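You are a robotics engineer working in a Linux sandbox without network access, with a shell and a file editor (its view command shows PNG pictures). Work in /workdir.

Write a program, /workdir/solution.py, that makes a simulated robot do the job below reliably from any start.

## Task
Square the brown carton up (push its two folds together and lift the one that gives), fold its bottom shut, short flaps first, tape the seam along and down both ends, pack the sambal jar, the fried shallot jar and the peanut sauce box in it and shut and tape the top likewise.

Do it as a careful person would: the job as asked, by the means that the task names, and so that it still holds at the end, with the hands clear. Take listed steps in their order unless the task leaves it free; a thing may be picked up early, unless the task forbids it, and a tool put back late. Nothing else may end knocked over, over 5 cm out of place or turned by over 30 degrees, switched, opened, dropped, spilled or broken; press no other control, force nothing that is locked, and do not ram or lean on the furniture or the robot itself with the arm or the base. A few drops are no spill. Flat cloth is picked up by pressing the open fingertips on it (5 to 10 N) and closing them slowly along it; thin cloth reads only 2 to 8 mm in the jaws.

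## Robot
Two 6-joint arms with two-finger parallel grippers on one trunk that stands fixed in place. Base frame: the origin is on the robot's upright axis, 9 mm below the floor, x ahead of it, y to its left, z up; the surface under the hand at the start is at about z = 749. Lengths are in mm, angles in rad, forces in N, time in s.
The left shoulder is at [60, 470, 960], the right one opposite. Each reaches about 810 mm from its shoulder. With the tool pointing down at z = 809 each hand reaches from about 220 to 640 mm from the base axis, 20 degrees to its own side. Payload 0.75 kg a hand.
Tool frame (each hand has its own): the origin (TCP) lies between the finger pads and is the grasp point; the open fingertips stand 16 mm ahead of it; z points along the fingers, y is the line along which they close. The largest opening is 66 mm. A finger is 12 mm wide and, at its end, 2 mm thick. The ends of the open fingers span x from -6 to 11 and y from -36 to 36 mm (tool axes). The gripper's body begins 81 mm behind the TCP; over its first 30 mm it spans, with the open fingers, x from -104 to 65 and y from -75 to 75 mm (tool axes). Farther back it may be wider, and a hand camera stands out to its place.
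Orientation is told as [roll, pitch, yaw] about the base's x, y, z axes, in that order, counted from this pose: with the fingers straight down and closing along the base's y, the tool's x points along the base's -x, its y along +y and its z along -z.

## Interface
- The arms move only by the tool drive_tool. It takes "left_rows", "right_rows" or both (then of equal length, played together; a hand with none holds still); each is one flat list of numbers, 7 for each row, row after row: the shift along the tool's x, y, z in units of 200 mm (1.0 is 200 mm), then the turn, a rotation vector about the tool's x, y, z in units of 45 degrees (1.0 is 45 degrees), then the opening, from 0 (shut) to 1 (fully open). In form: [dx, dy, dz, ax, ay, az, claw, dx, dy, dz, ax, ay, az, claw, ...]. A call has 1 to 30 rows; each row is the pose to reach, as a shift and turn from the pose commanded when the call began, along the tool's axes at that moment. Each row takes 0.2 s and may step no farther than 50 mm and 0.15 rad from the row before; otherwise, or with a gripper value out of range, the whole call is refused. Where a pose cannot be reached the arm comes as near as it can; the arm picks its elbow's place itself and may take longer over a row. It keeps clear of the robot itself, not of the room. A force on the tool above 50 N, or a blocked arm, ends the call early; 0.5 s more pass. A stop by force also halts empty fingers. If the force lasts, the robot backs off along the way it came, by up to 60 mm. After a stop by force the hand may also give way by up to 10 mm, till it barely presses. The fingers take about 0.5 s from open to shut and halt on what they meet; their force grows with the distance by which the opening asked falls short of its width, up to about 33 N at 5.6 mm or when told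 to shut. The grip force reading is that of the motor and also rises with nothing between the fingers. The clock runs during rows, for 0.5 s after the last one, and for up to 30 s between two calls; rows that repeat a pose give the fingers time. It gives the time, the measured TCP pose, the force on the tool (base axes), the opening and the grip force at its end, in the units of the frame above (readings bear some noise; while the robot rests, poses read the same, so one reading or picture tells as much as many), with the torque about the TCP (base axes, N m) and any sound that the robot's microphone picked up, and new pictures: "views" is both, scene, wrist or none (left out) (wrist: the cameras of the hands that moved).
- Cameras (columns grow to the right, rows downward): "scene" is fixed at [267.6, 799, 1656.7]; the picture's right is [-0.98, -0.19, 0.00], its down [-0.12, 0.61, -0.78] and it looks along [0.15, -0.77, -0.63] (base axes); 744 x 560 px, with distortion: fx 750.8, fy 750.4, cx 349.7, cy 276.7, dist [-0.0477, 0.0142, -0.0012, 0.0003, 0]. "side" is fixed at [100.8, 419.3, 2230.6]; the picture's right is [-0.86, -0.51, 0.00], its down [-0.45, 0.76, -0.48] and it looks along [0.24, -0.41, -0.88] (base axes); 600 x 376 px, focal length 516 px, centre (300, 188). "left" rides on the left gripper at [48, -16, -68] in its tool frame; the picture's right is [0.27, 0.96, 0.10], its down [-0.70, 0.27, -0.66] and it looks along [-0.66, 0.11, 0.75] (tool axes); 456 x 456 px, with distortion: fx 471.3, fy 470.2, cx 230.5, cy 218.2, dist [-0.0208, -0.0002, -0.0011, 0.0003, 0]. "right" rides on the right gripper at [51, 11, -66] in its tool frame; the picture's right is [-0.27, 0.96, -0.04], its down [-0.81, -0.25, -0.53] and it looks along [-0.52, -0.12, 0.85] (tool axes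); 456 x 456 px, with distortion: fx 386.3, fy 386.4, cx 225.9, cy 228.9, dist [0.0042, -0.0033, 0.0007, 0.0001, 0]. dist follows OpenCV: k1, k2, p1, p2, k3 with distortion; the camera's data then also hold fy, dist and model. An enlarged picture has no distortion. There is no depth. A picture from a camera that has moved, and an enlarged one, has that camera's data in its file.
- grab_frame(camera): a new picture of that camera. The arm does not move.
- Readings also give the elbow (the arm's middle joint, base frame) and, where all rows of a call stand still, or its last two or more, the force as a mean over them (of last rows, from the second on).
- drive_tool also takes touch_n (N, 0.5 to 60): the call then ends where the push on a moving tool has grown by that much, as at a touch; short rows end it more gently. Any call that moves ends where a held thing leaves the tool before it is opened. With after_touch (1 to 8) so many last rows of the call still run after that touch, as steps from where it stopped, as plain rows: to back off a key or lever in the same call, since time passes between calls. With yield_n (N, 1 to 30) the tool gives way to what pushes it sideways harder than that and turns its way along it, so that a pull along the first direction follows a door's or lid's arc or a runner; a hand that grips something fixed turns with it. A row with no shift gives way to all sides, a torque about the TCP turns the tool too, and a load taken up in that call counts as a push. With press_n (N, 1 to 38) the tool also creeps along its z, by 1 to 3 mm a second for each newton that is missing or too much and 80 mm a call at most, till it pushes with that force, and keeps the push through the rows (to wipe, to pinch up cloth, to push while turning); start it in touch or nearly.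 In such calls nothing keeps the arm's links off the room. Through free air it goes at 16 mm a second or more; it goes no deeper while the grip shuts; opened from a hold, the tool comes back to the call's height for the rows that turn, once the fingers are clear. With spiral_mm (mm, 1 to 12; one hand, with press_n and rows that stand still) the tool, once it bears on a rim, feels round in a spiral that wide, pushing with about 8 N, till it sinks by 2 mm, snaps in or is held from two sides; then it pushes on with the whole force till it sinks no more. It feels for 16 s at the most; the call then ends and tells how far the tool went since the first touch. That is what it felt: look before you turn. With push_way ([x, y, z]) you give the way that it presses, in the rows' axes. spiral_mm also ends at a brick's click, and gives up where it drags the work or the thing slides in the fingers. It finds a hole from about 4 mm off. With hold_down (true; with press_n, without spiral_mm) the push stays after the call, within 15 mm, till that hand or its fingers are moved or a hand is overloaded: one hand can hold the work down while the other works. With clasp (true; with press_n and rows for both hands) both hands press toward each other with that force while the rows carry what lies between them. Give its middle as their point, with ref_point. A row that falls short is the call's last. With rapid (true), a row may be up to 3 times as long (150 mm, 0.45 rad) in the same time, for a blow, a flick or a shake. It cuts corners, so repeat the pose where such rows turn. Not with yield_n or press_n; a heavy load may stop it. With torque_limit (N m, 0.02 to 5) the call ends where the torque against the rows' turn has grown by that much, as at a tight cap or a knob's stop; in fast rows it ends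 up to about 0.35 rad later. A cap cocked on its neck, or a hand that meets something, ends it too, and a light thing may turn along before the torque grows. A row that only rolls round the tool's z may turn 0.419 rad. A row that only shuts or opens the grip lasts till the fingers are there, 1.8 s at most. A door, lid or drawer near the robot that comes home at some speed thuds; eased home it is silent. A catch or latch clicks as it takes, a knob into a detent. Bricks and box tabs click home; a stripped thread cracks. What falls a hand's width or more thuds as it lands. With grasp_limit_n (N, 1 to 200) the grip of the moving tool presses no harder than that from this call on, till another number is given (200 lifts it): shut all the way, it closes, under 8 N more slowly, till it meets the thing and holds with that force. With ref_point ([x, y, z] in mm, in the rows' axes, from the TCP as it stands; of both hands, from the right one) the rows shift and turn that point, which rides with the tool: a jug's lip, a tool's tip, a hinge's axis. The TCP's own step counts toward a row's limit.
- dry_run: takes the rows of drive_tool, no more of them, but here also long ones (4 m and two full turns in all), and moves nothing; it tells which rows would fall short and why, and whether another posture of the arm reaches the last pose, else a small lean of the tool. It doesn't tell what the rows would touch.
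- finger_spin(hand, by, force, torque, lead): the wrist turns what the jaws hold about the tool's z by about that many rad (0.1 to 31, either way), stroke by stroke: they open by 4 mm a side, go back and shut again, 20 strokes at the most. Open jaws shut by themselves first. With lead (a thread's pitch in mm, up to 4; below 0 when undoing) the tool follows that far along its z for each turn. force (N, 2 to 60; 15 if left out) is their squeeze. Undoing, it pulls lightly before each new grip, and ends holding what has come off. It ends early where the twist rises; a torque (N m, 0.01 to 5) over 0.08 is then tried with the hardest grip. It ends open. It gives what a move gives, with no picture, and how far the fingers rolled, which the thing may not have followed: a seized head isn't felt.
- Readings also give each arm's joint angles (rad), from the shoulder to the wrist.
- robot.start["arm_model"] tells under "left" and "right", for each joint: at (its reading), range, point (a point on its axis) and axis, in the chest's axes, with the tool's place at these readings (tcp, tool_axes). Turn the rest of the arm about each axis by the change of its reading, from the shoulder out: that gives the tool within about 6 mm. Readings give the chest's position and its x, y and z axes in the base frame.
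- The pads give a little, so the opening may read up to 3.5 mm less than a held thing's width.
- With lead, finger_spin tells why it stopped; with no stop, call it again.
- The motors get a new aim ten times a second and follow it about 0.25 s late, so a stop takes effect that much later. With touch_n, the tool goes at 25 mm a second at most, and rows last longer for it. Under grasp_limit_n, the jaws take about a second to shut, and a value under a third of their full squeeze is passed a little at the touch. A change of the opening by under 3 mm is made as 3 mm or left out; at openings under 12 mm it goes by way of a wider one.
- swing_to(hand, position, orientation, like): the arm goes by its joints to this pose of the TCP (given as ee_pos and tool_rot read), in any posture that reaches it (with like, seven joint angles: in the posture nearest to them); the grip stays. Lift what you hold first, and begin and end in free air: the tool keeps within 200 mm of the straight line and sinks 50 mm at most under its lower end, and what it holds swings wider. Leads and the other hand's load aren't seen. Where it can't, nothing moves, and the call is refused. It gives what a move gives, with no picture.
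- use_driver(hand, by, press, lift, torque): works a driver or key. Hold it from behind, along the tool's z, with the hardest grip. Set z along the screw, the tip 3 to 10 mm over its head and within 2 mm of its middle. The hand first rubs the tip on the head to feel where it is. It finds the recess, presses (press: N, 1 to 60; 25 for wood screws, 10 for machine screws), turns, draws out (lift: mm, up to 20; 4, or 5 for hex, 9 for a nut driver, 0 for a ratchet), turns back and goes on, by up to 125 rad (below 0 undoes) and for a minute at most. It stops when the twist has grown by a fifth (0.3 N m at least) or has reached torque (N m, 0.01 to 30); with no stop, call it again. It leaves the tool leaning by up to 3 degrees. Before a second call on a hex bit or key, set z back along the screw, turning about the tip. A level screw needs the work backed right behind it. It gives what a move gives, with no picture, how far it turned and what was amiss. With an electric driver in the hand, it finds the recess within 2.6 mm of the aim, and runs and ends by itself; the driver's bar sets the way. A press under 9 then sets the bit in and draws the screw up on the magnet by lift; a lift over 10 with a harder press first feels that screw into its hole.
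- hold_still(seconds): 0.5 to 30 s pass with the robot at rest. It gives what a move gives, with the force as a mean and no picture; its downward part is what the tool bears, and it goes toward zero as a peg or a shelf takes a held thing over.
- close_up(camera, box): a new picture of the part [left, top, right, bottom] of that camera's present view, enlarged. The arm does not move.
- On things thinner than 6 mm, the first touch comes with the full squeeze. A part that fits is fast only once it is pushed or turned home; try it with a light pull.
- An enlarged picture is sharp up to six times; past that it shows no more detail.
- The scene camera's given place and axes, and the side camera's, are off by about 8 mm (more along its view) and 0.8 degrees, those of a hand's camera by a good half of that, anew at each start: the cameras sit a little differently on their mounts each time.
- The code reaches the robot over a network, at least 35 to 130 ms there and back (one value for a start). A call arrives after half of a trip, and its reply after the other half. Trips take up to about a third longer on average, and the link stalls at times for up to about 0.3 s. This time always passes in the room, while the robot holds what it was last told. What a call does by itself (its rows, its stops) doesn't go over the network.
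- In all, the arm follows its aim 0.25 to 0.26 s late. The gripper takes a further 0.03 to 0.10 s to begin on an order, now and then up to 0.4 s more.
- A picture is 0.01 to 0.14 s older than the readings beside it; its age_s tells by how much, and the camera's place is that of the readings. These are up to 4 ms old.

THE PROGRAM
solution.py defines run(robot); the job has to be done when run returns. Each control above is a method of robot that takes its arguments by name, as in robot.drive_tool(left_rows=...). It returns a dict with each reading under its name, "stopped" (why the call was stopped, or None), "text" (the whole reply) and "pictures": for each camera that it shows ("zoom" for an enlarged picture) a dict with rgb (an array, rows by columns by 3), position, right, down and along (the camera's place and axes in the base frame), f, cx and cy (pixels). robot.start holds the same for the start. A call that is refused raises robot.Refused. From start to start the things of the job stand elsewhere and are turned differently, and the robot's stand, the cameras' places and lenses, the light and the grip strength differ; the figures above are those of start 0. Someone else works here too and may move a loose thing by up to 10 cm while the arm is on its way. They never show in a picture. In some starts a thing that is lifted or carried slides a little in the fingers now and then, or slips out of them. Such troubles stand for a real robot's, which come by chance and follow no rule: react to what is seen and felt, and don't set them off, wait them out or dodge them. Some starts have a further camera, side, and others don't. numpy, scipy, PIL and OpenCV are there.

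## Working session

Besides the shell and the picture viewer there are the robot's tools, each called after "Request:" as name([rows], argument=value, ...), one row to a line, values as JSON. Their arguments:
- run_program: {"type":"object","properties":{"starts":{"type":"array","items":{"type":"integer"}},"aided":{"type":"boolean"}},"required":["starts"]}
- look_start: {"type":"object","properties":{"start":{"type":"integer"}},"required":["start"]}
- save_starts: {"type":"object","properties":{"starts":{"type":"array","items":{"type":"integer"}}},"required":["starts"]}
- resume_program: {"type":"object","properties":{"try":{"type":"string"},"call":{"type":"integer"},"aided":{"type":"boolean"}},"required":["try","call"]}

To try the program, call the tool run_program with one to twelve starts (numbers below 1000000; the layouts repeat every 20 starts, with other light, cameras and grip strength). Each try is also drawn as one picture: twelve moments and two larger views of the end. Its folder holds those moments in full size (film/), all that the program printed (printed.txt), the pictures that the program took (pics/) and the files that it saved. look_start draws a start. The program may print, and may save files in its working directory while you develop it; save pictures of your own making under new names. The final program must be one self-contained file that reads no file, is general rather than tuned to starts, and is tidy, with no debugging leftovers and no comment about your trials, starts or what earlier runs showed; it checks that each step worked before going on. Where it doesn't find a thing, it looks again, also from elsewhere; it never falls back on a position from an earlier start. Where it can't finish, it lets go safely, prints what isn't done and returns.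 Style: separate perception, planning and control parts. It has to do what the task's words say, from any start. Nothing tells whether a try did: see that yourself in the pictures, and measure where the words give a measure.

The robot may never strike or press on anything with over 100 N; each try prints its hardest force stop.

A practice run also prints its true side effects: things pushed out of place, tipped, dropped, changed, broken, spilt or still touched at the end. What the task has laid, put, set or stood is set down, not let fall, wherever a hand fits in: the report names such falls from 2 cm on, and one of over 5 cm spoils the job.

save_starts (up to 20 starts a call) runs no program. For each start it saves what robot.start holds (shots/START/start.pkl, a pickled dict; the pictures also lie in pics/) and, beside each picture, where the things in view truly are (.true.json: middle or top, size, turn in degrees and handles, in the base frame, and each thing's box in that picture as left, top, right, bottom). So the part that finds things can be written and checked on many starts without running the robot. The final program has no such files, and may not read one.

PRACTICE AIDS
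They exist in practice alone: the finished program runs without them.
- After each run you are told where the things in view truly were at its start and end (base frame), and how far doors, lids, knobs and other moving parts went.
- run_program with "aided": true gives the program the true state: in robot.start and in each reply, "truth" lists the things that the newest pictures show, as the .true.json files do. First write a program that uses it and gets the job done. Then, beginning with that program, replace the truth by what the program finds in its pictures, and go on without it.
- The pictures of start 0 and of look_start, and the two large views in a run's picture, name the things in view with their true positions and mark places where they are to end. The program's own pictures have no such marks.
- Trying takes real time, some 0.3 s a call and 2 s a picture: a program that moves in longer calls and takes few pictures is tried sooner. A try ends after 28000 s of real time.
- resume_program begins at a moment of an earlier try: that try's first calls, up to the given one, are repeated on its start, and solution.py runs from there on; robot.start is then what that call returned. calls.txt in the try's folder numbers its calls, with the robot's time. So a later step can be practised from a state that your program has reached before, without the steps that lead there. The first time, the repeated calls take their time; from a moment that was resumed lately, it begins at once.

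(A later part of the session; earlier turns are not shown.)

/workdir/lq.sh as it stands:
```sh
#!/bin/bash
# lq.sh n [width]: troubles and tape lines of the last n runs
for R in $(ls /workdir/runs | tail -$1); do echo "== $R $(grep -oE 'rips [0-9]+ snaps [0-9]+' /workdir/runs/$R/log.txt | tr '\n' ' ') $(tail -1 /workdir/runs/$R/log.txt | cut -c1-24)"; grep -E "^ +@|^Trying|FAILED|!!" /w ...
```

Request:
run_program(starts=[100,101,102,103,105,106,108,110,117,115,116,118], aided=true)

```text
start 100: the program ran to its end; ended at 1547 s after 790 calls; force stops 0; side effects: none; picture: runs/080_start100/film.png
truly, at the start (base frame, mm): sambal jar middle [459.0, 84.0, 785.0], turned -77.0 degrees; brown carton inside top [431.0, -209.0, 822.0], turned -113.0 degrees; fried shallot jar middle [437.0, -5.0, 785.0], turned -99.0 degrees; peanut sauce box middle [567.0, 11.0, 768.0], turned -53.0 degrees; brown carton back bottom flap middle [338.0, -321.0, 759.0], turned to 0.0 degrees (shut 90.0, open 0.0); brown carton right bottom flap middle [330.0, -351.0, 753.0], turned to -0.0 degrees (shut 90.0, open 0.0); brown carton back wall middle [415.0, -354.0, 759.0], turned to 178.0 degrees (shut 90.0, open 0.0); brown carton right wall middle [403.0, -382.0, 753.0], turned to 2.0 degrees (shut 90.0, open 0.0); brown carton front bottom flap middle [393.0, -193.0, 750.0], turned to 0.0 degrees (shut 90.0, open 0.0); brown carton left bottom flap middle [408.0, -166.0, 757.0], turned to 0.0 degrees (shut 90.0, open 0.0); brown carton back top flap middle [492.0, -387.0, 759.0], turned to 0.0 degrees (shut 90.0, open 0.0); brown carton left wall middle [482.0, -198.0, 757.0], turned to 2.0 degrees (shut 90.0, open 0.0); brown carton right top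 flap middle [477.0, -413.0, 753.0], turned to -0.0 degrees (shut 90.0, open 0.0); brown carton front top flap middle [547.0, -258.0, 750.0], turned to 0.0 degrees (shut 90.0, open 0.0); brown carton left top flap middle [555.0, -229.0, 757.0], turned to 0.0 degrees (shut 90.0, open 0.0); red tape gun middle [495.0, -620.0, 778.0], turned 52.0 degrees
truly, at the end (base frame, mm): brown carton middle [482.0, 18.0, 798.0], turned -87.0 degrees; sambal jar middle [397.0, -55.0, 792.0], turned -121.0 degrees; brown carton inside top [411.0, 15.0, 756.0], turned -87.0 degrees; fried shallot jar middle [391.0, 78.0, 792.0], turned 44.0 degrees; peanut sauce box middle [402.0, 13.0, 771.0], turned -177.0 degrees; red tape gun middle [495.0, -620.0, 778.0], turned 52.0 degrees
truly, parts that move: brown carton back bottom flap turns from 90 (shut) to 0 (open) degrees: 0 at the start, 0 to 90.3 on the way, 90 at the end; brown carton right bottom flap turns from 90 (shut) to 0 (open) degrees: -0 at the start, -0 to 98.9 on the way, 89.7 at the end; brown carton back wall turns from 90 (shut) to 0 (open) degrees: 178 at the start, 45.3 to 178 on the way, 90.1 at the end; brown carton right wall turns from 90 (shut) to 0 (open) degrees: 2 at the start, 2 to 134.7 on the way, 89.9 at the end; brown carton front bottom flap turns from 90 (shut) to 0 (open) degrees: 0 at the start, 0 to 90.4 on the way, 90 at the end; brown carton left bottom flap turns from 90 (shut) to 0 (open) degrees: 0 at the start, 0 to 99.2 on the way, 89.7 at the end; brown carton back top flap turns from 90 (shut) to 0 (open) degrees: 0 at the start, -104.6 to 90.4 on the way, 90.2 at the end; brown carton left wall turns from 90 (shut) to 0 (open) degrees: 2 at the start, 2 to 134.7 on the way, 89.9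 at the end

start 101: the program ran to its end; ended at 1365 s after 683 calls; force stops 0; side effects: none; picture: runs/080_start101/film.png
truly, at the start (base frame, mm): sambal jar middle [399.0, 157.0, 767.0], turned -88.0 degrees; brown carton inside top [390.0, -147.0, 804.0], turned -104.0 degrees; fried shallot jar middle [419.0, 230.0, 767.0], turned -68.0 degrees; peanut sauce box middle [544.0, 101.0, 750.0], turned 100.0 degrees; brown carton back wall middle [398.0, -293.0, 741.0], turned to 178.0 degrees (shut 90.0, open 0.0); brown carton back top flap middle [480.0, -313.0, 741.0], turned to 0.0 degrees (shut 90.0, open 0.0); brown carton right wall middle [391.0, -322.0, 735.0], turned to 2.0 degrees (shut 90.0, open 0.0); brown carton right top flap middle [469.0, -341.0, 735.0], turned to -0.0 degrees (shut 90.0, open 0.0); brown carton front top flap middle [513.0, -177.0, 732.0], turned to 0.0 degrees (shut 90.0, open 0.0); brown carton left wall middle [438.0, -128.0, 738.0], turned to 2.0 degrees (shut 90.0, open 0.0); brown carton back bottom flap middle [317.0, -273.0, 741.0], turned to 0.0 degrees (shut 90.0, open 0.0); brown carton left top flap middle [516.0, -146.0, 738.0], turned to 0.0 degrees (shut 90.0, open 0.0); brown carton right bottom flap middle [314.0, -304.0, 735.0], turned to -0.0 degrees (shut 90.0, open 0.0); brown carton front bottom flap middle [350.0, -137.0, 732.0], turned to 0.0 degrees (shut 90.0, open 0.0); brown carton left bottom flap middle [361.0, -109.0, 738.0], turned to 0.0 degrees (shut 90.0, open 0.0); red tape gun middle [535.0, -551.0, 759.0], turned 60.0 degrees
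truly, at the end (base frame, mm): brown carton middle [476.0, -25.0, 780.0], turned -64.0 degrees; sambal jar middle [425.0, -127.0, 774.0], turned -110.0 degrees; brown carton inside top [411.0, -57.0, 738.0], turned -64.0 degrees; fried shallot jar middle [368.0, -4.0, 774.0], turned 111.0 degrees; peanut sauce box middle [399.0, -62.0, 754.0], turned 26.0 degrees; red tape gun middle [545.0, -536.0, 759.0], turned 59.0 degrees
truly, parts that move: brown carton back wall turns from 90 (shut) to 0 (open) degrees: 178 at the start, 45 to 178 on the way, 90.1 at the end; brown carton back top flap turns from 90 (shut) to 0 (open) degrees: 0 at the start, -103.2 to 90.4 on the way, 90.2 at the end; brown carton right wall turns from 90 (shut) to 0 (open) degrees: 2 at the start, 2 to 135 on the way, 89.9 at the end; brown carton right top flap turns from 90 (shut) to 0 (open) degrees: -0 at the start, -0 to 99.1 on the way, 89.9 at the end; brown carton front top flap turns from 90 (shut) to 0 (open) degrees: 0 at the start, -1.4 to 90.3 on the way, 90.2 at the end; brown carton left wall turns from 90 (shut) to 0 (open) degrees: 2 at the start, 2 to 135 on the way, 89.9 at the end; brown carton back bottom flap turns from 90 (shut) to 0 (open) degrees: 0 at the start, 0 to 90.3 on the way, 90 at the end; brown carton left top flap turns from 90 (shut) to 0 (open) degrees: 0 at the start, 0 to 99.4 on the way, 89.9 at the end

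start 102: the program ran to its end; ended at 1585 s after 800 calls; force stops 0; side effects: none; picture: runs/080_start102/film.png
truly, at the start (base frame, mm): sambal jar middle [372.0, 133.0, 772.0], turned -78.0 degrees; brown carton inside top [309.0, -178.0, 809.0], turned -85.0 degrees; fried shallot jar middle [344.0, 40.0, 772.0], turned -111.0 degrees; peanut sauce box middle [462.0, 79.0, 755.0], turned 114.0 degrees; brown carton back wall middle [362.0, -314.0, 746.0], turned to 178.0 degrees (shut 90.0, open 0.0); brown carton back bottom flap middle [278.0, -321.0, 746.0], turned to 0.0 degrees (shut 90.0, open 0.0); brown carton left wall middle [348.0, -145.0, 744.0], turned to 2.0 degrees (shut 90.0, open 0.0); brown carton front bottom flap middle [267.0, -182.0, 737.0], turned to 0.0 degrees (shut 90.0, open 0.0); brown carton left bottom flap middle [268.0, -151.0, 744.0], turned to 0.0 degrees (shut 90.0, open 0.0); brown carton right wall middle [364.0, -345.0, 740.0], turned to 2.0 degrees (shut 90.0, open 0.0); brown carton back top flap middle [445.0, -308.0, 746.0], turned to 0.0 degrees (shut 90.0, open 0.0); brown carton right bottom flap middle [284.0, -351.0, 740.0], turned to -0.0 degrees (shut 90.0, open 0.0); brown carton front top flap middle [434.0, -168.0, 737.0], turned to 0.0 degrees (shut 90.0, open 0.0); brown carton left top flap middle [428.0, -139.0, 744.0], turned to 0.0 degrees (shut 90.0, open 0.0); brown carton right top flap middle [444.0, -338.0, 740.0], turned to -0.0 degrees (shut 90.0, open 0.0); red tape gun middle [331.0, -580.0, 765.0], turned 25.0 degrees
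truly, at the end (base frame, mm): brown carton middle [488.0, 14.0, 786.0], turned -88.0 degrees; sambal jar middle [402.0, -57.0, 780.0], turned 178.0 degrees; brown carton inside top [416.0, 12.0, 743.0], turned -88.0 degrees; fried shallot jar middle [398.0, 78.0, 780.0], turned 33.0 degrees; peanut sauce box middle [402.0, 11.0, 758.0], turned 2.0 degrees; red tape gun middle [334.0, -579.0, 765.0], turned 24.0 degrees
truly, parts that move: brown carton back wall turns from 90 (shut) to 0 (open) degrees: 178 at the start, 45 to 178 on the way, 90.2 at the end; brown carton back bottom flap turns from 90 (shut) to 0 (open) degrees: 0 at the start, 0 to 90.3 on the way, 90 at the end; brown carton left wall turns from 90 (shut) to 0 (open) degrees: 2 at the start, 2 to 135 on the way, 89.8 at the end; brown carton front bottom flap turns from 90 (shut) to 0 (open) degrees: 0 at the start, 0 to 90.3 on the way, 90 at the end; brown carton left bottom flap turns from 90 (shut) to 0 (open) degrees: 0 at the start, 0 to 99.1 on the way, 89.7 at the end; brown carton right wall turns from 90 (shut) to 0 (open) degrees: 2 at the start, 2 to 135 on the way, 89.8 at the end; brown carton back top flap turns from 90 (shut) to 0 (open) degrees: 0 at the start, -103.9 to 90.4 on the way, 90.2 at the end; brown carton right bottom flap turns from 90 (shut) to 0 (open) degrees: -0 at the start, -0 to 99.1 on the way, 89.7 at the end

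start 103: the program ran to its end; ended at 1774 s after 930 calls; force stops 0; side effects: none; picture: runs/080_start103/film.png
truly, at the start (base frame, mm): brown carton middle [388.0, 18.0, 748.0], turned -61.0 degrees; sambal jar middle [327.0, 201.0, 783.0], turned -98.0 degrees; brown carton inside top [351.0, -2.0, 819.0], turned -61.0 degrees; fried shallot jar middle [276.0, 249.0, 783.0], turned -99.0 degrees; peanut sauce box middle [472.0, 241.0, 766.0], turned 111.0 degrees; brown carton back bottom flap middle [382.0, -145.0, 757.0], turned to 0.0 degrees (shut 90.0, open 0.0); brown carton front bottom flap middle [314.0, -23.0, 748.0], turned to 0.0 degrees (shut 90.0, open 0.0); brown carton left bottom flap middle [303.0, 6.0, 754.0], turned to 0.0 degrees (shut 90.0, open 0.0); brown carton back wall middle [455.0, -105.0, 757.0], turned to 178.0 degrees (shut 90.0, open 0.0); brown carton left wall middle [373.0, 44.0, 754.0], turned to 2.0 degrees (shut 90.0, open 0.0); brown carton back top flap middle [529.0, -64.0, 757.0], turned to 0.0 degrees (shut 90.0, open 0.0); brown carton front top flap middle [461.0, 58.0, 748.0], turned to 0.0 degrees (shut 90.0, open 0.0); brown carton left top flap middle [443.0, 83.0, 754.0], turned to 0.0 degrees (shut 90.0, open 0.0); red tape gun middle [492.0, -331.0, 775.0], turned 65.0 degrees; checked tea towel middle [552.0, 524.0, 769.0], its own corners [[517.0, 593.0, 747.0], [633.0, 598.0, 747.0], [559.0, 464.0, 747.0], [419.0, 485.0, 747.0]], 21% lying open; carton leaflet middle [752.0, -10.0, 879.0], turned -82.0 degrees
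truly, at the end (base frame, mm): brown carton middle [489.0, 11.0, 796.0], turned -88.0 degrees; sambal jar middle [402.0, -57.0, 790.0], turned 162.0 degrees; brown carton inside top [417.0, 9.0, 754.0], turned -88.0 degrees; fried shallot jar middle [397.0, 78.0, 790.0], turned 39.0 degrees; peanut sauce box middle [401.0, 8.0, 770.0], turned 2.0 degrees; checked tea towel middle [552.0, 524.0, 769.0], its own corners [[517.0, 593.0, 747.0], [633.0, 598.0, 747.0], [559.0, 464.0, 747.0], [419.0, 485.0, 747.0]], 21% lying open
truly, parts that move: brown carton back bottom flap turns from 90 (shut) to 0 (open) degrees: 0 at the start, 0 to 90.3 on the way, 90 at the end; brown carton front bottom flap turns from 90 (shut) to 0 (open) degrees: 0 at the start, 0 to 90.4 on the way, 90 at the end; brown carton left bottom flap turns from 90 (shut) to 0 (open) degrees: 0 at the start, 0 to 99 on the way, 89.7 at the end; brown carton back wall turns from 90 (shut) to 0 (open) degrees: 178 at the start, 45.1 to 178 on the way, 90.1 at the end; brown carton left wall turns from 90 (shut) to 0 (open) degrees: 2 at the start, 2 to 134.9 on the way, 89.9 at the end; brown carton back top flap turns from 90 (shut) to 0 (open) degrees: 0 at the start, -103.3 to 90.4 on the way, 90.2 at the end; brown carton front top flap turns from 90 (shut) to 0 (open) degrees: 0 at the start, -2 to 90.3 on the way, 90.2 at the end; brown carton left top flap turns from 90 (shut) to 0 (open) degrees: 0 at the start, 0 to 99 on the way, 89.9 at the end

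start 105: the program ran to its end; ended at 1324 s after 639 calls; force stops 0; side effects: none; picture: runs/080_start105/film.png
truly, at the start (base frame, mm): brown carton middle [361.0, -191.0, 734.0], turned -95.0 degrees; sambal jar middle [304.0, 53.0, 767.0], turned -99.0 degrees; brown carton inside top [319.0, -188.0, 806.0], turned -95.0 degrees; fried shallot jar middle [327.0, 185.0, 767.0], turned -88.0 degrees; peanut sauce box middle [487.0, 69.0, 753.0], turned 48.0 degrees; brown carton back wall middle [349.0, -331.0, 743.0], turned to 178.0 degrees (shut 90.0, open 0.0); brown carton back top flap middle [433.0, -338.0, 743.0], turned to 0.0 degrees (shut 90.0, open 0.0); brown carton left wall middle [364.0, -161.0, 740.0], turned to 2.0 degrees (shut 90.0, open 0.0); brown carton back bottom flap middle [266.0, -324.0, 743.0], turned to 0.0 degrees (shut 90.0, open 0.0); brown carton front top flap middle [445.0, -198.0, 734.0], turned to 0.0 degrees (shut 90.0, open 0.0); brown carton left top flap middle [443.0, -168.0, 740.0], turned to 0.0 degrees (shut 90.0, open 0.0); brown carton front bottom flap middle [278.0, -184.0, 734.0], turned to 0.0 degrees (shut 90.0, open 0.0); brown carton left bottom flap middle [284.0, -155.0, 740.0], turned to 0.0 degrees (shut 90.0, open 0.0); red tape gun middle [316.0, -561.0, 761.0], turned 31.0 degrees; carton leaflet middle [686.0, -357.0, 865.0], turned -112.0 degrees
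truly, at the end (base frame, mm): brown carton middle [479.0, -28.0, 782.0], turned -64.0 degrees; sambal jar middle [431.0, -131.0, 774.0], turned -163.0 degrees; brown carton inside top [414.0, -59.0, 740.0], turned -64.0 degrees; fried shallot jar middle [372.0, -7.0, 774.0], turned 75.0 degrees; peanut sauce box middle [406.0, -64.0, 757.0], turned 26.0 degrees; red tape gun middle [323.0, -556.0, 761.0], turned 30.0 degrees
truly, parts that move: brown carton back wall turns from 90 (shut) to 0 (open) degrees: 178 at the start, 45 to 178 on the way, 90.2 at the end; brown carton back top flap turns from 90 (shut) to 0 (open) degrees: 0 at the start, -103.1 to 90.4 on the way, 90.2 at the end; brown carton left wall turns from 90 (shut) to 0 (open) degrees: 2 at the start, 2 to 135 on the way, 89.8 at the end; brown carton back bottom flap turns from 90 (shut) to 0 (open) degrees: 0 at the start, 0 to 90.3 on the way, 90 at the end; brown carton front top flap turns from 90 (shut) to 0 (open) degrees: 0 at the start, -1.1 to 90.3 on the way, 90.2 at the end; brown carton left top flap turns from 90 (shut) to 0 (open) degrees: 0 at the start, 0 to 99.3 on the way, 89.9 at the end; brown carton front bottom flap turns from 90 (shut) to 0 (open) degrees: 0 at the start, 0 to 90.3 on the way, 90 at the end; brown carton left bottom flap turns from 90 (shut) to 0 (open) degrees: 0 at the start, 0 to 99.2 on the way, 89.7 at the end

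start 106: the program ran to its end; ended at 1263 s after 652 calls; force stops 0; side effects: none; picture: runs/080_start106/film.png
truly, at the start (base frame, mm): brown carton middle [421.0, -303.0, 733.0], turned -120.0 degrees; sambal jar middle [389.0, 61.0, 768.0], turned -95.0 degrees; brown carton inside top [384.0, -282.0, 805.0], turned -120.0 degrees; fried shallot jar middle [373.0, -49.0, 768.0], turned -75.0 degrees; peanut sauce box middle [512.0, -50.0, 751.0], turned 99.0 degrees; brown carton left bottom flap middle [366.0, -237.0, 739.0], turned to 0.0 degrees (shut 90.0, open 0.0); brown carton left wall middle [436.0, -277.0, 739.0], turned to 2.0 degrees (shut 90.0, open 0.0); brown carton back wall middle [350.0, -424.0, 742.0], turned to 178.0 degrees (shut 90.0, open 0.0); brown carton front bottom flap middle [348.0, -261.0, 733.0], turned to 0.0 degrees (shut 90.0, open 0.0); brown carton left top flap middle [505.0, -317.0, 739.0], turned to 0.0 degrees (shut 90.0, open 0.0); brown carton front top flap middle [493.0, -345.0, 733.0], turned to 0.0 degrees (shut 90.0, open 0.0); brown carton back bottom flap middle [278.0, -382.0, 742.0], turned to 0.0 degrees (shut 90.0, open 0.0); brown carton back top flap middle [423.0, -466.0, 742.0], turned to 0.0 degrees (shut 90.0, open 0.0); carton leaflet middle [737.0, -420.0, 864.0], turned -116.0 degrees
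truly, at the end (base frame, mm): brown carton middle [356.0, -110.0, 850.0], turned -64.0 degrees; sambal jar middle [501.0, 296.0, 768.0], turned -64.0 degrees; brown carton inside top [420.0, -79.0, 892.0], turned -64.0 degrees; fried shallot jar middle [562.0, 234.0, 768.0], turned -35.0 degrees; peanut sauce box middle [392.0, 299.0, 751.0], turned 169.0 degrees; red tape gun middle [419.0, -545.0, 760.0], turned -13.0 degrees; brown carton left bottom flap middle [391.0, -19.0, 894.0], turned to 90.0 degrees (shut 90.0, open 0.0); brown carton left wall middle [375.0, 13.0, 850.0], turned to 89.7 degrees (shut 90.0, open 0.0); brown carton back bottom flap middle [453.0, -63.0, 898.0], turned to 90.3 degrees (shut 90.0, open 0.0); brown carton back wall middle [485.0, -47.0, 850.0], turned to 90.3 degrees (shut 90.0, open 0.0)
truly, parts that move: brown carton left bottom flap turns from 90 (shut) to 0 (open) degrees: 0 at the start, 0 to 98.9 on the way, 90 at the end; brown carton left wall turns from 90 (shut) to 0 (open) degrees: 2 at the start, 2 to 135 on the way, 89.7 at the end; brown carton back wall turns from 90 (shut) to 0 (open) degrees: 178 at the start, 45 to 178 on the way, 90.3 at the end; brown carton front bottom flap turns from 90 (shut) to 0 (open) degrees: 0 at the start, 0 to 90.3 on the way, 90.3 at the end; brown carton left top flap turns from 90 (shut) to 0 (open) degrees: 0 at the start, 0 to 0 on the way, 0 at the end; brown carton front top flap turns from 90 (shut) to 0 (open) degrees: 0 at the start, -0.9 to 3.8 on the way, 0.1 at the end; brown carton back bottom flap turns from 90 (shut) to 0 (open) degrees: 0 at the start, 0 to 90.4 on the way, 90.3 at the end; brown carton back top flap turns from 90 (shut) to 0 (open) degrees: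 0 at the start, -3.1 to 1.1 on the way, 0.4 at the end

start 108: the program ran to its end; ended at 1347 s after 729 calls; force stops 0; side effects: none; picture: runs/080_start108/film.png
truly, at the start (base frame, mm): brown carton middle [393.0, -310.0, 750.0], turned -87.0 degrees; sambal jar middle [392.0, -70.0, 784.0], turned -83.0 degrees; brown carton inside top [351.0, -312.0, 821.0], turned -87.0 degrees; fried shallot jar middle [473.0, 34.0, 784.0], turned -104.0 degrees; peanut sauce box middle [548.0, -51.0, 768.0], turned -120.0 degrees; brown carton back bottom flap middle [316.0, -454.0, 759.0], turned to 0.0 degrees (shut 90.0, open 0.0); brown carton back wall middle [400.0, -450.0, 759.0], turned to 178.0 degrees (shut 90.0, open 0.0); brown carton front bottom flap middle [309.0, -314.0, 750.0], turned to 0.0 degrees (shut 90.0, open 0.0); brown carton left bottom flap middle [312.0, -284.0, 756.0], turned to 0.0 degrees (shut 90.0, open 0.0); brown carton left wall middle [391.0, -280.0, 756.0], turned to 2.0 degrees (shut 90.0, open 0.0); brown carton back top flap middle [483.0, -446.0, 759.0], turned to 0.0 degrees (shut 90.0, open 0.0); brown carton front top flap middle [477.0, -306.0, 750.0], turned to 0.0 degrees (shut 90.0, open 0.0); brown carton left top flap middle [471.0, -276.0, 756.0], turned to 0.0 degrees (shut 90.0, open 0.0); red tape gun middle [438.0, -643.0, 777.0], turned 12.0 degrees
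truly, at the end (base frame, mm): brown carton middle [471.0, -24.0, 798.0], turned -64.0 degrees; sambal jar middle [419.0, -126.0, 792.0], turned -90.0 degrees; fried shallot jar middle [364.0, -2.0, 792.0], turned 54.0 degrees; peanut sauce box middle [395.0, -61.0, 771.0], turned 26.0 degrees; red tape gun middle [448.0, -648.0, 777.0], turned 11.0 degrees
truly, parts that move: brown carton back bottom flap turns from 90 (shut) to 0 (open) degrees: 0 at the start, 0 to 90.3 on the way, 90 at the end; brown carton back wall turns from 90 (shut) to 0 (open) degrees: 178 at the start, 45 to 178 on the way, 90.2 at the end; brown carton front bottom flap turns from 90 (shut) to 0 (open) degrees: 0 at the start, 0 to 90.4 on the way, 90 at the end; brown carton left bottom flap turns from 90 (shut) to 0 (open) degrees: 0 at the start, 0 to 99 on the way, 89.7 at the end; brown carton left wall turns from 90 (shut) to 0 (open) degrees: 2 at the start, 2 to 135 on the way, 89.8 at the end; brown carton back top flap turns from 90 (shut) to 0 (open) degrees: 0 at the start, -103 to 90.4 on the way, 90.2 at the end; brown carton front top flap turns from 90 (shut) to 0 (open) degrees: 0 at the start, -3.1 to 90.3 on the way, 90.2 at the end; brown carton left top flap turns from 90 (shut) to 0 (open) degrees: 0 at the start, -0.5 to 99.4 on the way, 89.9 at the end

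start 110: the program ran to its end; ended at 1456 s after 736 calls; force stops 0; side effects: none; picture: runs/080_start110/film.png
truly, at the start (base frame, mm): brown carton middle [448.0, -195.0, 740.0], turned -82.0 degrees; sambal jar middle [406.0, -7.0, 775.0], turned -87.0 degrees; brown carton inside top [407.0, -200.0, 812.0], turned -82.0 degrees; fried shallot jar middle [386.0, 179.0, 775.0], turned -113.0 degrees; peanut sauce box middle [515.0, 17.0, 757.0], turned 171.0 degrees; brown carton left bottom flap middle [365.0, -176.0, 746.0], turned to 0.0 degrees (shut 90.0, open 0.0); brown carton front bottom flap middle [365.0, -206.0, 740.0], turned to 0.0 degrees (shut 90.0, open 0.0); brown carton left wall middle [444.0, -165.0, 746.0], turned to 2.0 degrees (shut 90.0, open 0.0); brown carton back bottom flap middle [384.0, -345.0, 749.0], turned to 0.0 degrees (shut 90.0, open 0.0); brown carton back wall middle [467.0, -333.0, 749.0], turned to 178.0 degrees (shut 90.0, open 0.0); brown carton left top flap middle [524.0, -154.0, 746.0], turned to 0.0 degrees (shut 90.0, open 0.0); brown carton front top flap middle [531.0, -183.0, 740.0], turned to 0.0 degrees (shut 90.0, open 0.0); brown carton back top flap middle [550.0, -322.0, 749.0], turned to 0.0 degrees (shut 90.0, open 0.0)
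truly, at the end (base frame, mm): brown carton middle [478.0, -28.0, 788.0], turned -64.0 degrees; sambal jar middle [429.0, -131.0, 783.0], turned -125.0 degrees; brown carton inside top [414.0, -59.0, 746.0], turned -64.0 degrees; fried shallot jar middle [369.0, -5.0, 783.0], turned 42.0 degrees; peanut sauce box middle [404.0, -65.0, 760.0], turned 26.0 degrees; red tape gun middle [485.0, -601.0, 767.0], turned 6.0 degrees
truly, parts that move: brown carton left bottom flap turns from 90 (shut) to 0 (open) degrees: 0 at the start, 0 to 98.7 on the way, 89.7 at the end; brown carton front bottom flap turns from 90 (shut) to 0 (open) degrees: 0 at the start, 0 to 90.4 on the way, 90 at the end; brown carton left wall turns from 90 (shut) to 0 (open) degrees: 2 at the start, 2 to 135 on the way, 89.7 at the end; brown carton back bottom flap turns from 90 (shut) to 0 (open) degrees: 0 at the start, 0 to 90.3 on the way, 90 at the end; brown carton back wall turns from 90 (shut) to 0 (open) degrees: 178 at the start, 45 to 178 on the way, 90.3 at the end; brown carton left top flap turns from 90 (shut) to 0 (open) degrees: 0 at the start, 0 to 98.7 on the way, 90 at the end; brown carton front top flap turns from 90 (shut) to 0 (open) degrees: 0 at the start, -2.6 to 90.3 on the way, 90.3 at the end; brown carton back top flap turns from 90 (shut) to 0 (open) degrees: 0 at the start, -103.1 to 90.4 on the way, 90.2 at the end

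start 117: the program ran to its end; ended at 1337 s after 717 calls; force stops 0; side effects: none; picture: runs/080_start117/film.png
truly, at the start (base frame, mm): brown carton middle [378.0, -187.0, 740.0], turned -95.0 degrees; sambal jar middle [343.0, 73.0, 775.0], turned -76.0 degrees; brown carton inside top [336.0, -183.0, 811.0], turned -95.0 degrees; fried shallot jar middle [319.0, -8.0, 775.0], turned -98.0 degrees; peanut sauce box middle [469.0, 96.0, 759.0], turned -124.0 degrees; brown carton back wall middle [365.0, -327.0, 748.0], turned to 178.0 degrees (shut 90.0, open 0.0); brown carton back top flap middle [449.0, -334.0, 748.0], turned to 0.0 degrees (shut 90.0, open 0.0); brown carton right wall middle [363.0, -357.0, 742.0], turned to 2.0 degrees (shut 90.0, open 0.0); brown carton right top flap middle [442.0, -364.0, 742.0], turned to -0.0 degrees (shut 90.0, open 0.0); brown carton back bottom flap middle [282.0, -319.0, 748.0], turned to 0.0 degrees (shut 90.0, open 0.0); brown carton right bottom flap middle [283.0, -349.0, 742.0], turned to -0.0 degrees (shut 90.0, open 0.0); brown carton front top flap middle [462.0, -195.0, 740.0], turned to 0.0 degrees (shut 90.0, open 0.0); brown carton left wall middle [381.0, -157.0, 746.0], turned to 2.0 degrees (shut 90.0, open 0.0); brown carton left bottom flap middle [301.0, -150.0, 746.0], turned to 0.0 degrees (shut 90.0, open 0.0); brown carton left top flap middle [461.0, -165.0, 746.0], turned to 0.0 degrees (shut 90.0, open 0.0); brown carton front bottom flap middle [295.0, -180.0, 740.0], turned to 0.0 degrees (shut 90.0, open 0.0)
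truly, at the end (base frame, mm): brown carton middle [480.0, -21.0, 788.0], turned -64.0 degrees; sambal jar middle [431.0, -120.0, 782.0], turned -146.0 degrees; brown carton inside top [416.0, -53.0, 746.0], turned -64.0 degrees; fried shallot jar middle [369.0, 2.0, 782.0], turned 109.0 degrees; peanut sauce box middle [405.0, -57.0, 762.0], turned -153.0 degrees; red tape gun middle [403.0, -602.0, 767.0], turned 5.0 degrees
truly, parts that move: brown carton back wall turns from 90 (shut) to 0 (open) degrees: 178 at the start, 45 to 178 on the way, 90.2 at the end; brown carton back top flap turns from 90 (shut) to 0 (open) degrees: 0 at the start, -102.8 to 90.4 on the way, 90.2 at the end; brown carton right wall turns from 90 (shut) to 0 (open) degrees: 2 at the start, 2 to 135 on the way, 89.8 at the end; brown carton right top flap turns from 90 (shut) to 0 (open) degrees: -0 at the start, -0 to 98.6 on the way, 89.9 at the end; brown carton back bottom flap turns from 90 (shut) to 0 (open) degrees: 0 at the start, 0 to 90.3 on the way, 90 at the end; brown carton right bottom flap turns from 90 (shut) to 0 (open) degrees: -0 at the start, -0 to 99.2 on the way, 89.7 at the end; brown carton front top flap turns from 90 (shut) to 0 (open) degrees: 0 at the start, -1.7 to 90.3 on the way, 90.2 at the end; brown carton left wall turns from 90 (shut) to 0 (open) degrees: 2 at the start, 2 to 135 on the way, 89.8 at the end

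start 115: the program ran to its end; ended at 1375 s after 722 calls; force stops 0; side effects: none; picture: runs/080_start115/film.png
truly, at the start (base frame, mm): brown carton middle [422.0, -138.0, 743.0], turned -111.0 degrees; sambal jar middle [359.0, 69.0, 779.0], turned -94.0 degrees; brown carton inside top [383.0, -123.0, 815.0], turned -111.0 degrees; fried shallot jar middle [355.0, 146.0, 779.0], turned -79.0 degrees; peanut sauce box middle [479.0, 29.0, 761.0], turned -70.0 degrees; brown carton back bottom flap middle [294.0, -239.0, 752.0], turned to 0.0 degrees (shut 90.0, open 0.0); brown carton front bottom flap middle [344.0, -108.0, 743.0], turned to 0.0 degrees (shut 90.0, open 0.0); brown carton left bottom flap middle [358.0, -82.0, 750.0], turned to 0.0 degrees (shut 90.0, open 0.0); brown carton back wall middle [372.0, -269.0, 752.0], turned to 178.0 degrees (shut 90.0, open 0.0); brown carton left wall middle [433.0, -110.0, 750.0], turned to 2.0 degrees (shut 90.0, open 0.0); brown carton back top flap middle [451.0, -299.0, 752.0], turned to 0.0 degrees (shut 90.0, open 0.0); brown carton left top flap middle [508.0, -139.0, 750.0], turned to 0.0 degrees (shut 90.0, open 0.0); brown carton front top flap middle [501.0, -168.0, 743.0], turned to 0.0 degrees (shut 90.0, open 0.0)
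truly, at the end (base frame, mm): brown carton middle [478.0, -27.0, 792.0], turned -64.0 degrees; sambal jar middle [428.0, -129.0, 786.0], turned -135.0 degrees; brown carton inside top [414.0, -58.0, 749.0], turned -64.0 degrees; fried shallot jar middle [371.0, -8.0, 786.0], turned 85.0 degrees; peanut sauce box middle [403.0, -64.0, 764.0], turned 26.0 degrees; red tape gun middle [429.0, -565.0, 771.0], turned 3.0 degrees
truly, parts that move: brown carton back bottom flap turns from 90 (shut) to 0 (open) degrees: 0 at the start, 0 to 90.3 on the way, 90 at the end; brown carton front bottom flap turns from 90 (shut) to 0 (open) degrees: 0 at the start, 0 to 90.4 on the way, 90 at the end; brown carton left bottom flap turns from 90 (shut) to 0 (open) degrees: 0 at the start, 0 to 99.1 on the way, 89.7 at the end; brown carton back wall turns from 90 (shut) to 0 (open) degrees: 178 at the start, 45.7 to 178 on the way, 90.2 at the end; brown carton left wall turns from 90 (shut) to 0 (open) degrees: 2 at the start, 2 to 134.3 on the way, 89.8 at the end; brown carton back top flap turns from 90 (shut) to 0 (open) degrees: 0 at the start, -104 to 90.4 on the way, 90.2 at the end; brown carton left top flap turns from 90 (shut) to 0 (open) degrees: 0 at the start, -0.8 to 99.1 on the way, 89.9 at the end; brown carton front top flap turns from 90 (shut) to 0 (open) degrees: 0 at the start, -1.1 to 90.3 on the way, 90.2 at the end

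start 116: the program ran to its end; ended at 1365 s after 705 calls; force stops 0; side effects: none; picture: runs/080_start116/film.png
truly, at the start (base frame, mm): brown carton middle [334.0, -54.0, 735.0], turned -73.0 degrees; sambal jar middle [294.0, 131.0, 771.0], turned -112.0 degrees; brown carton inside top [294.0, -66.0, 806.0], turned -73.0 degrees; fried shallot jar middle [309.0, 214.0, 771.0], turned -96.0 degrees; peanut sauce box middle [433.0, 152.0, 754.0], turned 26.0 degrees; brown carton left wall middle [326.0, -25.0, 741.0], turned to 2.0 degrees (shut 90.0, open 0.0); brown carton left top flap middle [402.0, -2.0, 741.0], turned to 0.0 degrees (shut 90.0, open 0.0); brown carton front top flap middle [414.0, -30.0, 735.0], turned to 0.0 degrees (shut 90.0, open 0.0); brown carton left bottom flap middle [249.0, -49.0, 741.0], turned to 0.0 degrees (shut 90.0, open 0.0); brown carton back wall middle [375.0, -188.0, 743.0], turned to 178.0 degrees (shut 90.0, open 0.0); brown carton front bottom flap middle [254.0, -78.0, 735.0], turned to 0.0 degrees (shut 90.0, open 0.0); brown carton back top flap middle [455.0, -163.0, 743.0], turned to 0.0 degrees (shut 90.0, open 0.0); brown carton back bottom flap middle [295.0, -212.0, 743.0], turned to 0.0 degrees (shut 90.0, open 0.0); checked tea towel middle [606.0, 404.0, 755.0], its own corners [[579.0, 476.0, 734.0], [694.0, 469.0, 734.0], [607.0, 343.0, 734.0], [470.0, 379.0, 734.0]], 21% lying open; carton leaflet middle [727.0, -90.0, 866.0], turned -87.0 degrees
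truly, at the end (base frame, mm): brown carton middle [473.0, -20.0, 783.0], turned -63.0 degrees; sambal jar middle [422.0, -118.0, 779.0], turned -151.0 degrees; brown carton inside top [409.0, -53.0, 741.0], turned -63.0 degrees; fried shallot jar middle [366.0, -6.0, 779.0], turned 66.0 degrees; peanut sauce box middle [400.0, -60.0, 758.0], turned -153.0 degrees; red tape gun middle [457.0, -563.0, 762.0], turned 34.0 degrees
truly, parts that move: brown carton left wall turns from 90 (shut) to 0 (open) degrees: 2 at the start, 2 to 135 on the way, 89.7 at the end; brown carton left top flap turns from 90 (shut) to 0 (open) degrees: 0 at the start, 0 to 97.4 on the way, 90 at the end; brown carton front top flap turns from 90 (shut) to 0 (open) degrees: 0 at the start, -2.4 to 90.3 on the way, 90.3 at the end; brown carton left bottom flap turns from 90 (shut) to 0 (open) degrees: 0 at the start, 0 to 98.8 on the way, 89.7 at the end; brown carton back wall turns from 90 (shut) to 0 (open) degrees: 178 at the start, 45 to 178 on the way, 90.3 at the end; brown carton front bottom flap turns from 90 (shut) to 0 (open) degrees: 0 at the start, 0 to 90.3 on the way, 90 at the end; brown carton back top flap turns from 90 (shut) to 0 (open) degrees: 0 at the start, -105.3 to 90.4 on the way, 90.2 at the end; brown carton back bottom flap turns from 90 (shut) to 0 (open) degrees: 0 at the start, 0 to 90.3 on the way, 90 at the end

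start 118: the program ran to its end; ended at 1544 s after 795 calls; force stops 0; side effects: none; picture: runs/080_start118/film.png
truly, at the start (base frame, mm): brown carton middle [474.0, -151.0, 741.0], turned -123.0 degrees; sambal jar middle [422.0, 71.0, 779.0], turned -94.0 degrees; brown carton inside top [439.0, -128.0, 813.0], turned -123.0 degrees; fried shallot jar middle [420.0, 194.0, 779.0], turned -123.0 degrees; peanut sauce box middle [507.0, 73.0, 761.0], turned -176.0 degrees; brown carton back bottom flap middle [327.0, -222.0, 750.0], turned to 0.0 degrees (shut 90.0, open 0.0); brown carton right bottom flap middle [313.0, -249.0, 744.0], turned to -0.0 degrees (shut 90.0, open 0.0); brown carton front bottom flap middle [404.0, -105.0, 741.0], turned to 0.0 degrees (shut 90.0, open 0.0); brown carton left bottom flap middle [423.0, -82.0, 748.0], turned to 0.0 degrees (shut 90.0, open 0.0); brown carton back wall middle [397.0, -268.0, 750.0], turned to 178.0 degrees (shut 90.0, open 0.0); brown carton left wall middle [490.0, -126.0, 748.0], turned to 2.0 degrees (shut 90.0, open 0.0); brown carton back top flap middle [467.0, -314.0, 750.0], turned to 0.0 degrees (shut 90.0, open 0.0); brown carton front top flap middle [544.0, -197.0, 741.0], turned to 0.0 degrees (shut 90.0, open 0.0); brown carton left top flap middle [557.0, -170.0, 748.0], turned to 0.0 degrees (shut 90.0, open 0.0); red tape gun middle [366.0, -489.0, 769.0], turned 22.0 degrees
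truly, at the end (base frame, mm): brown carton middle [489.0, 14.0, 790.0], turned -88.0 degrees; sambal jar middle [403.0, -62.0, 786.0], turned -165.0 degrees; brown carton inside top [417.0, 12.0, 747.0], turned -88.0 degrees; fried shallot jar middle [399.0, 77.0, 786.0], turned 10.0 degrees; peanut sauce box middle [404.0, 10.0, 765.0], turned 2.0 degrees; red tape gun middle [366.0, -489.0, 769.0], turned 22.0 degrees
truly, parts that move: brown carton back bottom flap turns from 90 (shut) to 0 (open) degrees: 0 at the start, 0 to 90.3 on the way, 90 at the end; brown carton right bottom flap turns from 90 (shut) to 0 (open) degrees: -0 at the start, -0 to 99.1 on the way, 89.7 at the end; brown carton front bottom flap turns from 90 (shut) to 0 (open) degrees: 0 at the start, 0 to 90.3 on the way, 90 at the end; brown carton left bottom flap turns from 90 (shut) to 0 (open) degrees: 0 at the start, 0 to 98.9 on the way, 89.7 at the end; brown carton back wall turns from 90 (shut) to 0 (open) degrees: 178 at the start, 45.9 to 178 on the way, 90.2 at the end; brown carton left wall turns from 90 (shut) to 0 (open) degrees: 2 at the start, 2 to 134.1 on the way, 89.8 at the end; brown carton back top flap turns from 90 (shut) to 0 (open) degrees: 0 at the start, -103.9 to 90.4 on the way, 90.2 at the end; brown carton front top flap turns from 90 (shut) to 0 (open) degrees: 0 at the start, -0.7 to 90.3 on the way, 90.3 at the end
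```

```bash
cd /workdir; ./lq.sh 12 220; cat runs/080_start106/log.txt | cut -c1-260
```

```text
== 080_start100 rips 17 snaps 1 rips 16 snaps 2  788-790 stand_clear 4s  
  !! 305 ['stopped in row 13 (right hand): the held thing left the tool; the commanded pose is now the measured one']
  @305 [('tape_seam', 2739), ('move', 549), ('play', 533)] C(406,-59,868) y-64 t0 s0 f(87,51,87,51)
Trying to tape its bottom: stopped in row 13 (right hand): the held thing left the tool; the commanded pose is now the measured one
  @541 [('carry', 2451), ('check_good', 2359), ('_confirm', 2355)] C(415,16,798) y-88 t0 s0 f(0,0,0,-62)
Trying to pack the jars and the box: the fried shallot jar is not where it was
  !! 721 ['heard: snap, rip']
== 080_start101 rips 15 snaps 1 rips 17 snaps 2  681-683 stand_clear 8s  
  !! 658 ['heard: rip, snap, rip']
== 080_start102 rips 15 snaps 1 rips 16 snaps 2  798-800 stand_clear 4s  
  !! 340 ['heard: rip, rip']
  !! 451 ['stopped in row 5 (left hand): the held thing left the tool; the commanded pose is now the measured one']
  @451 [('carry', 2457), ('move', 549), ('play', 533)] C(418,13,785) y-88 t0 s0 f(0,0,0,-61)
Trying to pack the jars and the box: stopped in row 5 (left hand): the held thing left the tool; the commanded pose is now the measured one
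  !! 654 ['stopped in row 12 (right hand): the held thing left the tool; the commanded pose is now the measured one']
  @654 [('tape_seam', 2739), ('move', 549), ('play', 533)] C(407,-60,786) y-64 t0 s0 f(87,50,87,48)
Trying to tape its top: stopped in row 12 (right hand): the held thing left the tool; the commanded pose is now the measured one
  !! 731 ['heard: rip, snap, rip']
== 080_start103 rips 17 snaps 1 rips 16 snaps 2  928-930 stand_clear 4s  
  !! 68 ['stopped in row 5 (left hand): the held thing left the tool; the commanded pose is now the measured one']
  @68 [('carry', 2457), ('move', 549), ('play', 533)] C(388,18,820) y-61 t90 s88 f(0,0,0,0)
Trying to set the goods aside: stopped in row 5 (left hand): the held thing left the tool; the commanded pose is now the measured one
  !! 351 ['stopped in row 10 (right hand): the held thing left the tool; the commanded pose is now the measured one']
  @351 [('tape_seam', 2739), ('move', 549), ('play', 533)] C(411,-64,865) y-64 t0 s0 f(87,51,87,51)
Trying to tape its bottom: stopped in row 10 (right hand): the held thing left the tool; the commanded pose is now the measured one
  @469 [('clasp_carton', 2560), ('begin', 2402), ('require', 38)] C(424,-80,865) y-58 t0 s0 f(90,90,90,90)
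Trying to stand it upright: the left hand cannot reach its work
  !! 635 ['stopped in row 6 (left hand): the held thing left the tool; the commanded pose is now the measured one']
  @635 [('carry', 2457), ('move', 549), ('play', 533)] C(416,8,796) y-88 t0 s0 f(0,0,0,-61)
Trying to pack the jars and the box: stopped in row 6 (left hand): the held thing left the tool; the commanded pose is now the measured one
  !! 661 ['stopped in row 6 (left hand): the held thing left the tool; the commanded pose is now the measured one']
  @661 [('carry', 2457), ('move', 549), ('play', 533)] C(416,8,796) y-88 t0 s0 f(0,0,0,-61)
Trying to pack the jars and the box: stopped in row 6 (left hand): the held thing left the tool; the commanded pose is now the measured one
  !! 858 ['heard: rip, snap, rip']
== 080_start105 rips 16 snaps 1 rips 16 snaps 1  637-639 stand_clear 7s  
== 080_start106  253-650 tape its bottom 
  @346 [('tape_seam', 2743), ('run_tape', 2826), ('lay', 2803)] C(410,-63,850) y-64 t0 s0 f(90,90,90,90)
Trying to tape its bottom: the tape does not take
  @389 [('tape_seam', 2743), ('run_tape', 2815), ('check_carton', 2368)] C(411,-64,850) y-64 t0 s0 f(90,90,90,90)
Trying to tape its bottom: the carton is not where it was
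  !! 446 ['heard: snap, rip']
  @472 [('tape_seam', 2743), ('run_tape', 2826), ('lay', 2803)] C(414,-68,850) y-63 t0 s0 f(90,90,90,90)
Trying to tape its bottom: the tape does not take
  !! 513 ['heard: thud', 'stopped in row 7 (right hand): the held thing left the tool; the commanded pose is now the measured one']
  @515 [('tape_seam', 2743), ('run_tape', 2823), ('require', 38)] C(417,-73,850) y-63 t0 s0 f(90,90,90,90)
Trying to tape its bottom: the gun slipped from the fingers
  @573 [('tape_seam', 2743), ('run_tape', 2815), ('check_carton', 2368)] C(417,-73,850) y-63 t0 s0 f(90,90,90,90)
Trying to tape its bottom: the carton is not where it was
  @629 [('tape_seam', 2743), ('run_tape', 2824), ('start_strip', 2808)] C(419,-77,850) y-64 t0 s0 f(90,90,90,90)
Trying to tape its bottom: the gun hangs askew in the fingers
253-650 tape its bottom FAILED Trouble('6 tries to tape its bottom failed') [('require', 38)] C(420,-78,850) y-64 t0 s0 f(90,90,90,90)
== 080_start108 rips 16 snaps 1 rips 16 snaps 1  727-729 stand_clear 8s  
== 080_start110 rips 16 snaps 1 rips 16 snaps 1  734-736 stand_clear 7s  
  @69 [('carry', 2451), ('check_good', 2359), ('_confirm', 2355)] C(448,-195,812) y-82 t90 s88 f(0,0,0,0)
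Trying to set the goods aside: the fried shallot jar is not where it was
  !! 117 ['stopped in row 6 (left hand): the held thing left the tool; the commanded pose is now the measured one']
  @117 [('carry', 2457), ('move', 549), ('play', 533)] C(448,-195,812) y-82 t90 s88 f(0,0,0,0)
Trying to set the goods aside: stopped in row 6 (left hand): the held thing left the tool; the commanded pose is now the measured one
== 080_start115 rips 15 snaps 1 rips 16 snaps 2  720-722 stand_clear 8s  
  !! 696 ['heard: snap, rip']
== 080_start116 rips 16 snaps 1 rips 17 snaps 1  703-705 stand_clear 8s  
== 080_start117 rips 16 snaps 1 rips 18 snaps 3  715-717 stand_clear 8s  
  @66 [('carry', 2451), ('check_good', 2359), ('_confirm', 2355)] C(378,-187,812) y-95 t90 s88 f(0,0,0,0)
Trying to set the goods aside: the sambal jar is not where it was
  !! 692 ['heard: snap, rip, snap, rip']
== 080_start118 rips 16 snaps 1 rips 18 snaps 3  793-795 stand_clear 3s  
  !! 727 ['heard: snap, rip, snap, rip']
calibrated 20 20 (4,2,-1)
0-64 survey 177s   
64-124 set_goods_aside 120s   
124-175 square_up 127s C(424,-49,805) y-84 t90 s-2 f(0,0,0,0)  
175-201 turn_bottom_up 55s C(421,14,850) y-89 t0 s1 f(0,0,0,0)  
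201-253 fold 138s C(420,14,850) y-90 t0 s0 f(87,52,87,52)  
  @346 [('tape_seam', 2743), ('run_tape', 2826), ('lay', 2803)] C(410,-63,850) y-64 t0 s0 f(90,90,90,90)
Trying to tape its bottom: the tape does not take
  @389 [('tape_seam', 2743), ('run_tape', 2815), ('check_carton', 2368)] C(411,-64,850) y-64 t0 s0 f(90,90,90,90)
Trying to tape its bottom: the carton is not where it was
  !! 446 ['heard: snap, rip']
  @472 [('tape_seam', 2743), ('run_tape', 2826), ('lay', 2803)] C(414,-68,850) y-63 t0 s0 f(90,90,90,90)
Trying to tape its bottom: the tape does not take
  !! 513 ['heard: thud', 'stopped in row 7 (right hand): the held thing left the tool; the commanded pose is now the measured one']
  @515 [('tape_seam', 2743), ('run_tape', 2823), ('require', 38)] C(417,-73,850) y-63 t0 s0 f(90,90,90,90)
Trying to tape its bottom: the gun slipped from the fingers
  @573 [('tape_seam', 2743), ('run_tape', 2815), ('check_carton', 2368)] C(417,-73,850) y-63 t0 s0 f(90,90,90,90)
Trying to tape its bottom: the carton is not where it was
  @629 [('tape_seam', 2743), ('run_tape', 2824), ('start_strip', 2808)] C(419,-77,850) y-64 t0 s0 f(90,90,90,90)
Trying to tape its bottom: the gun hangs askew in the fingers
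253-650 tape its bottom FAILED Trouble('6 tries to tape its bottom failed') [('require', 38)] C(420,-78,850) y-64 t0 s0 f(90,90,90,90)
```

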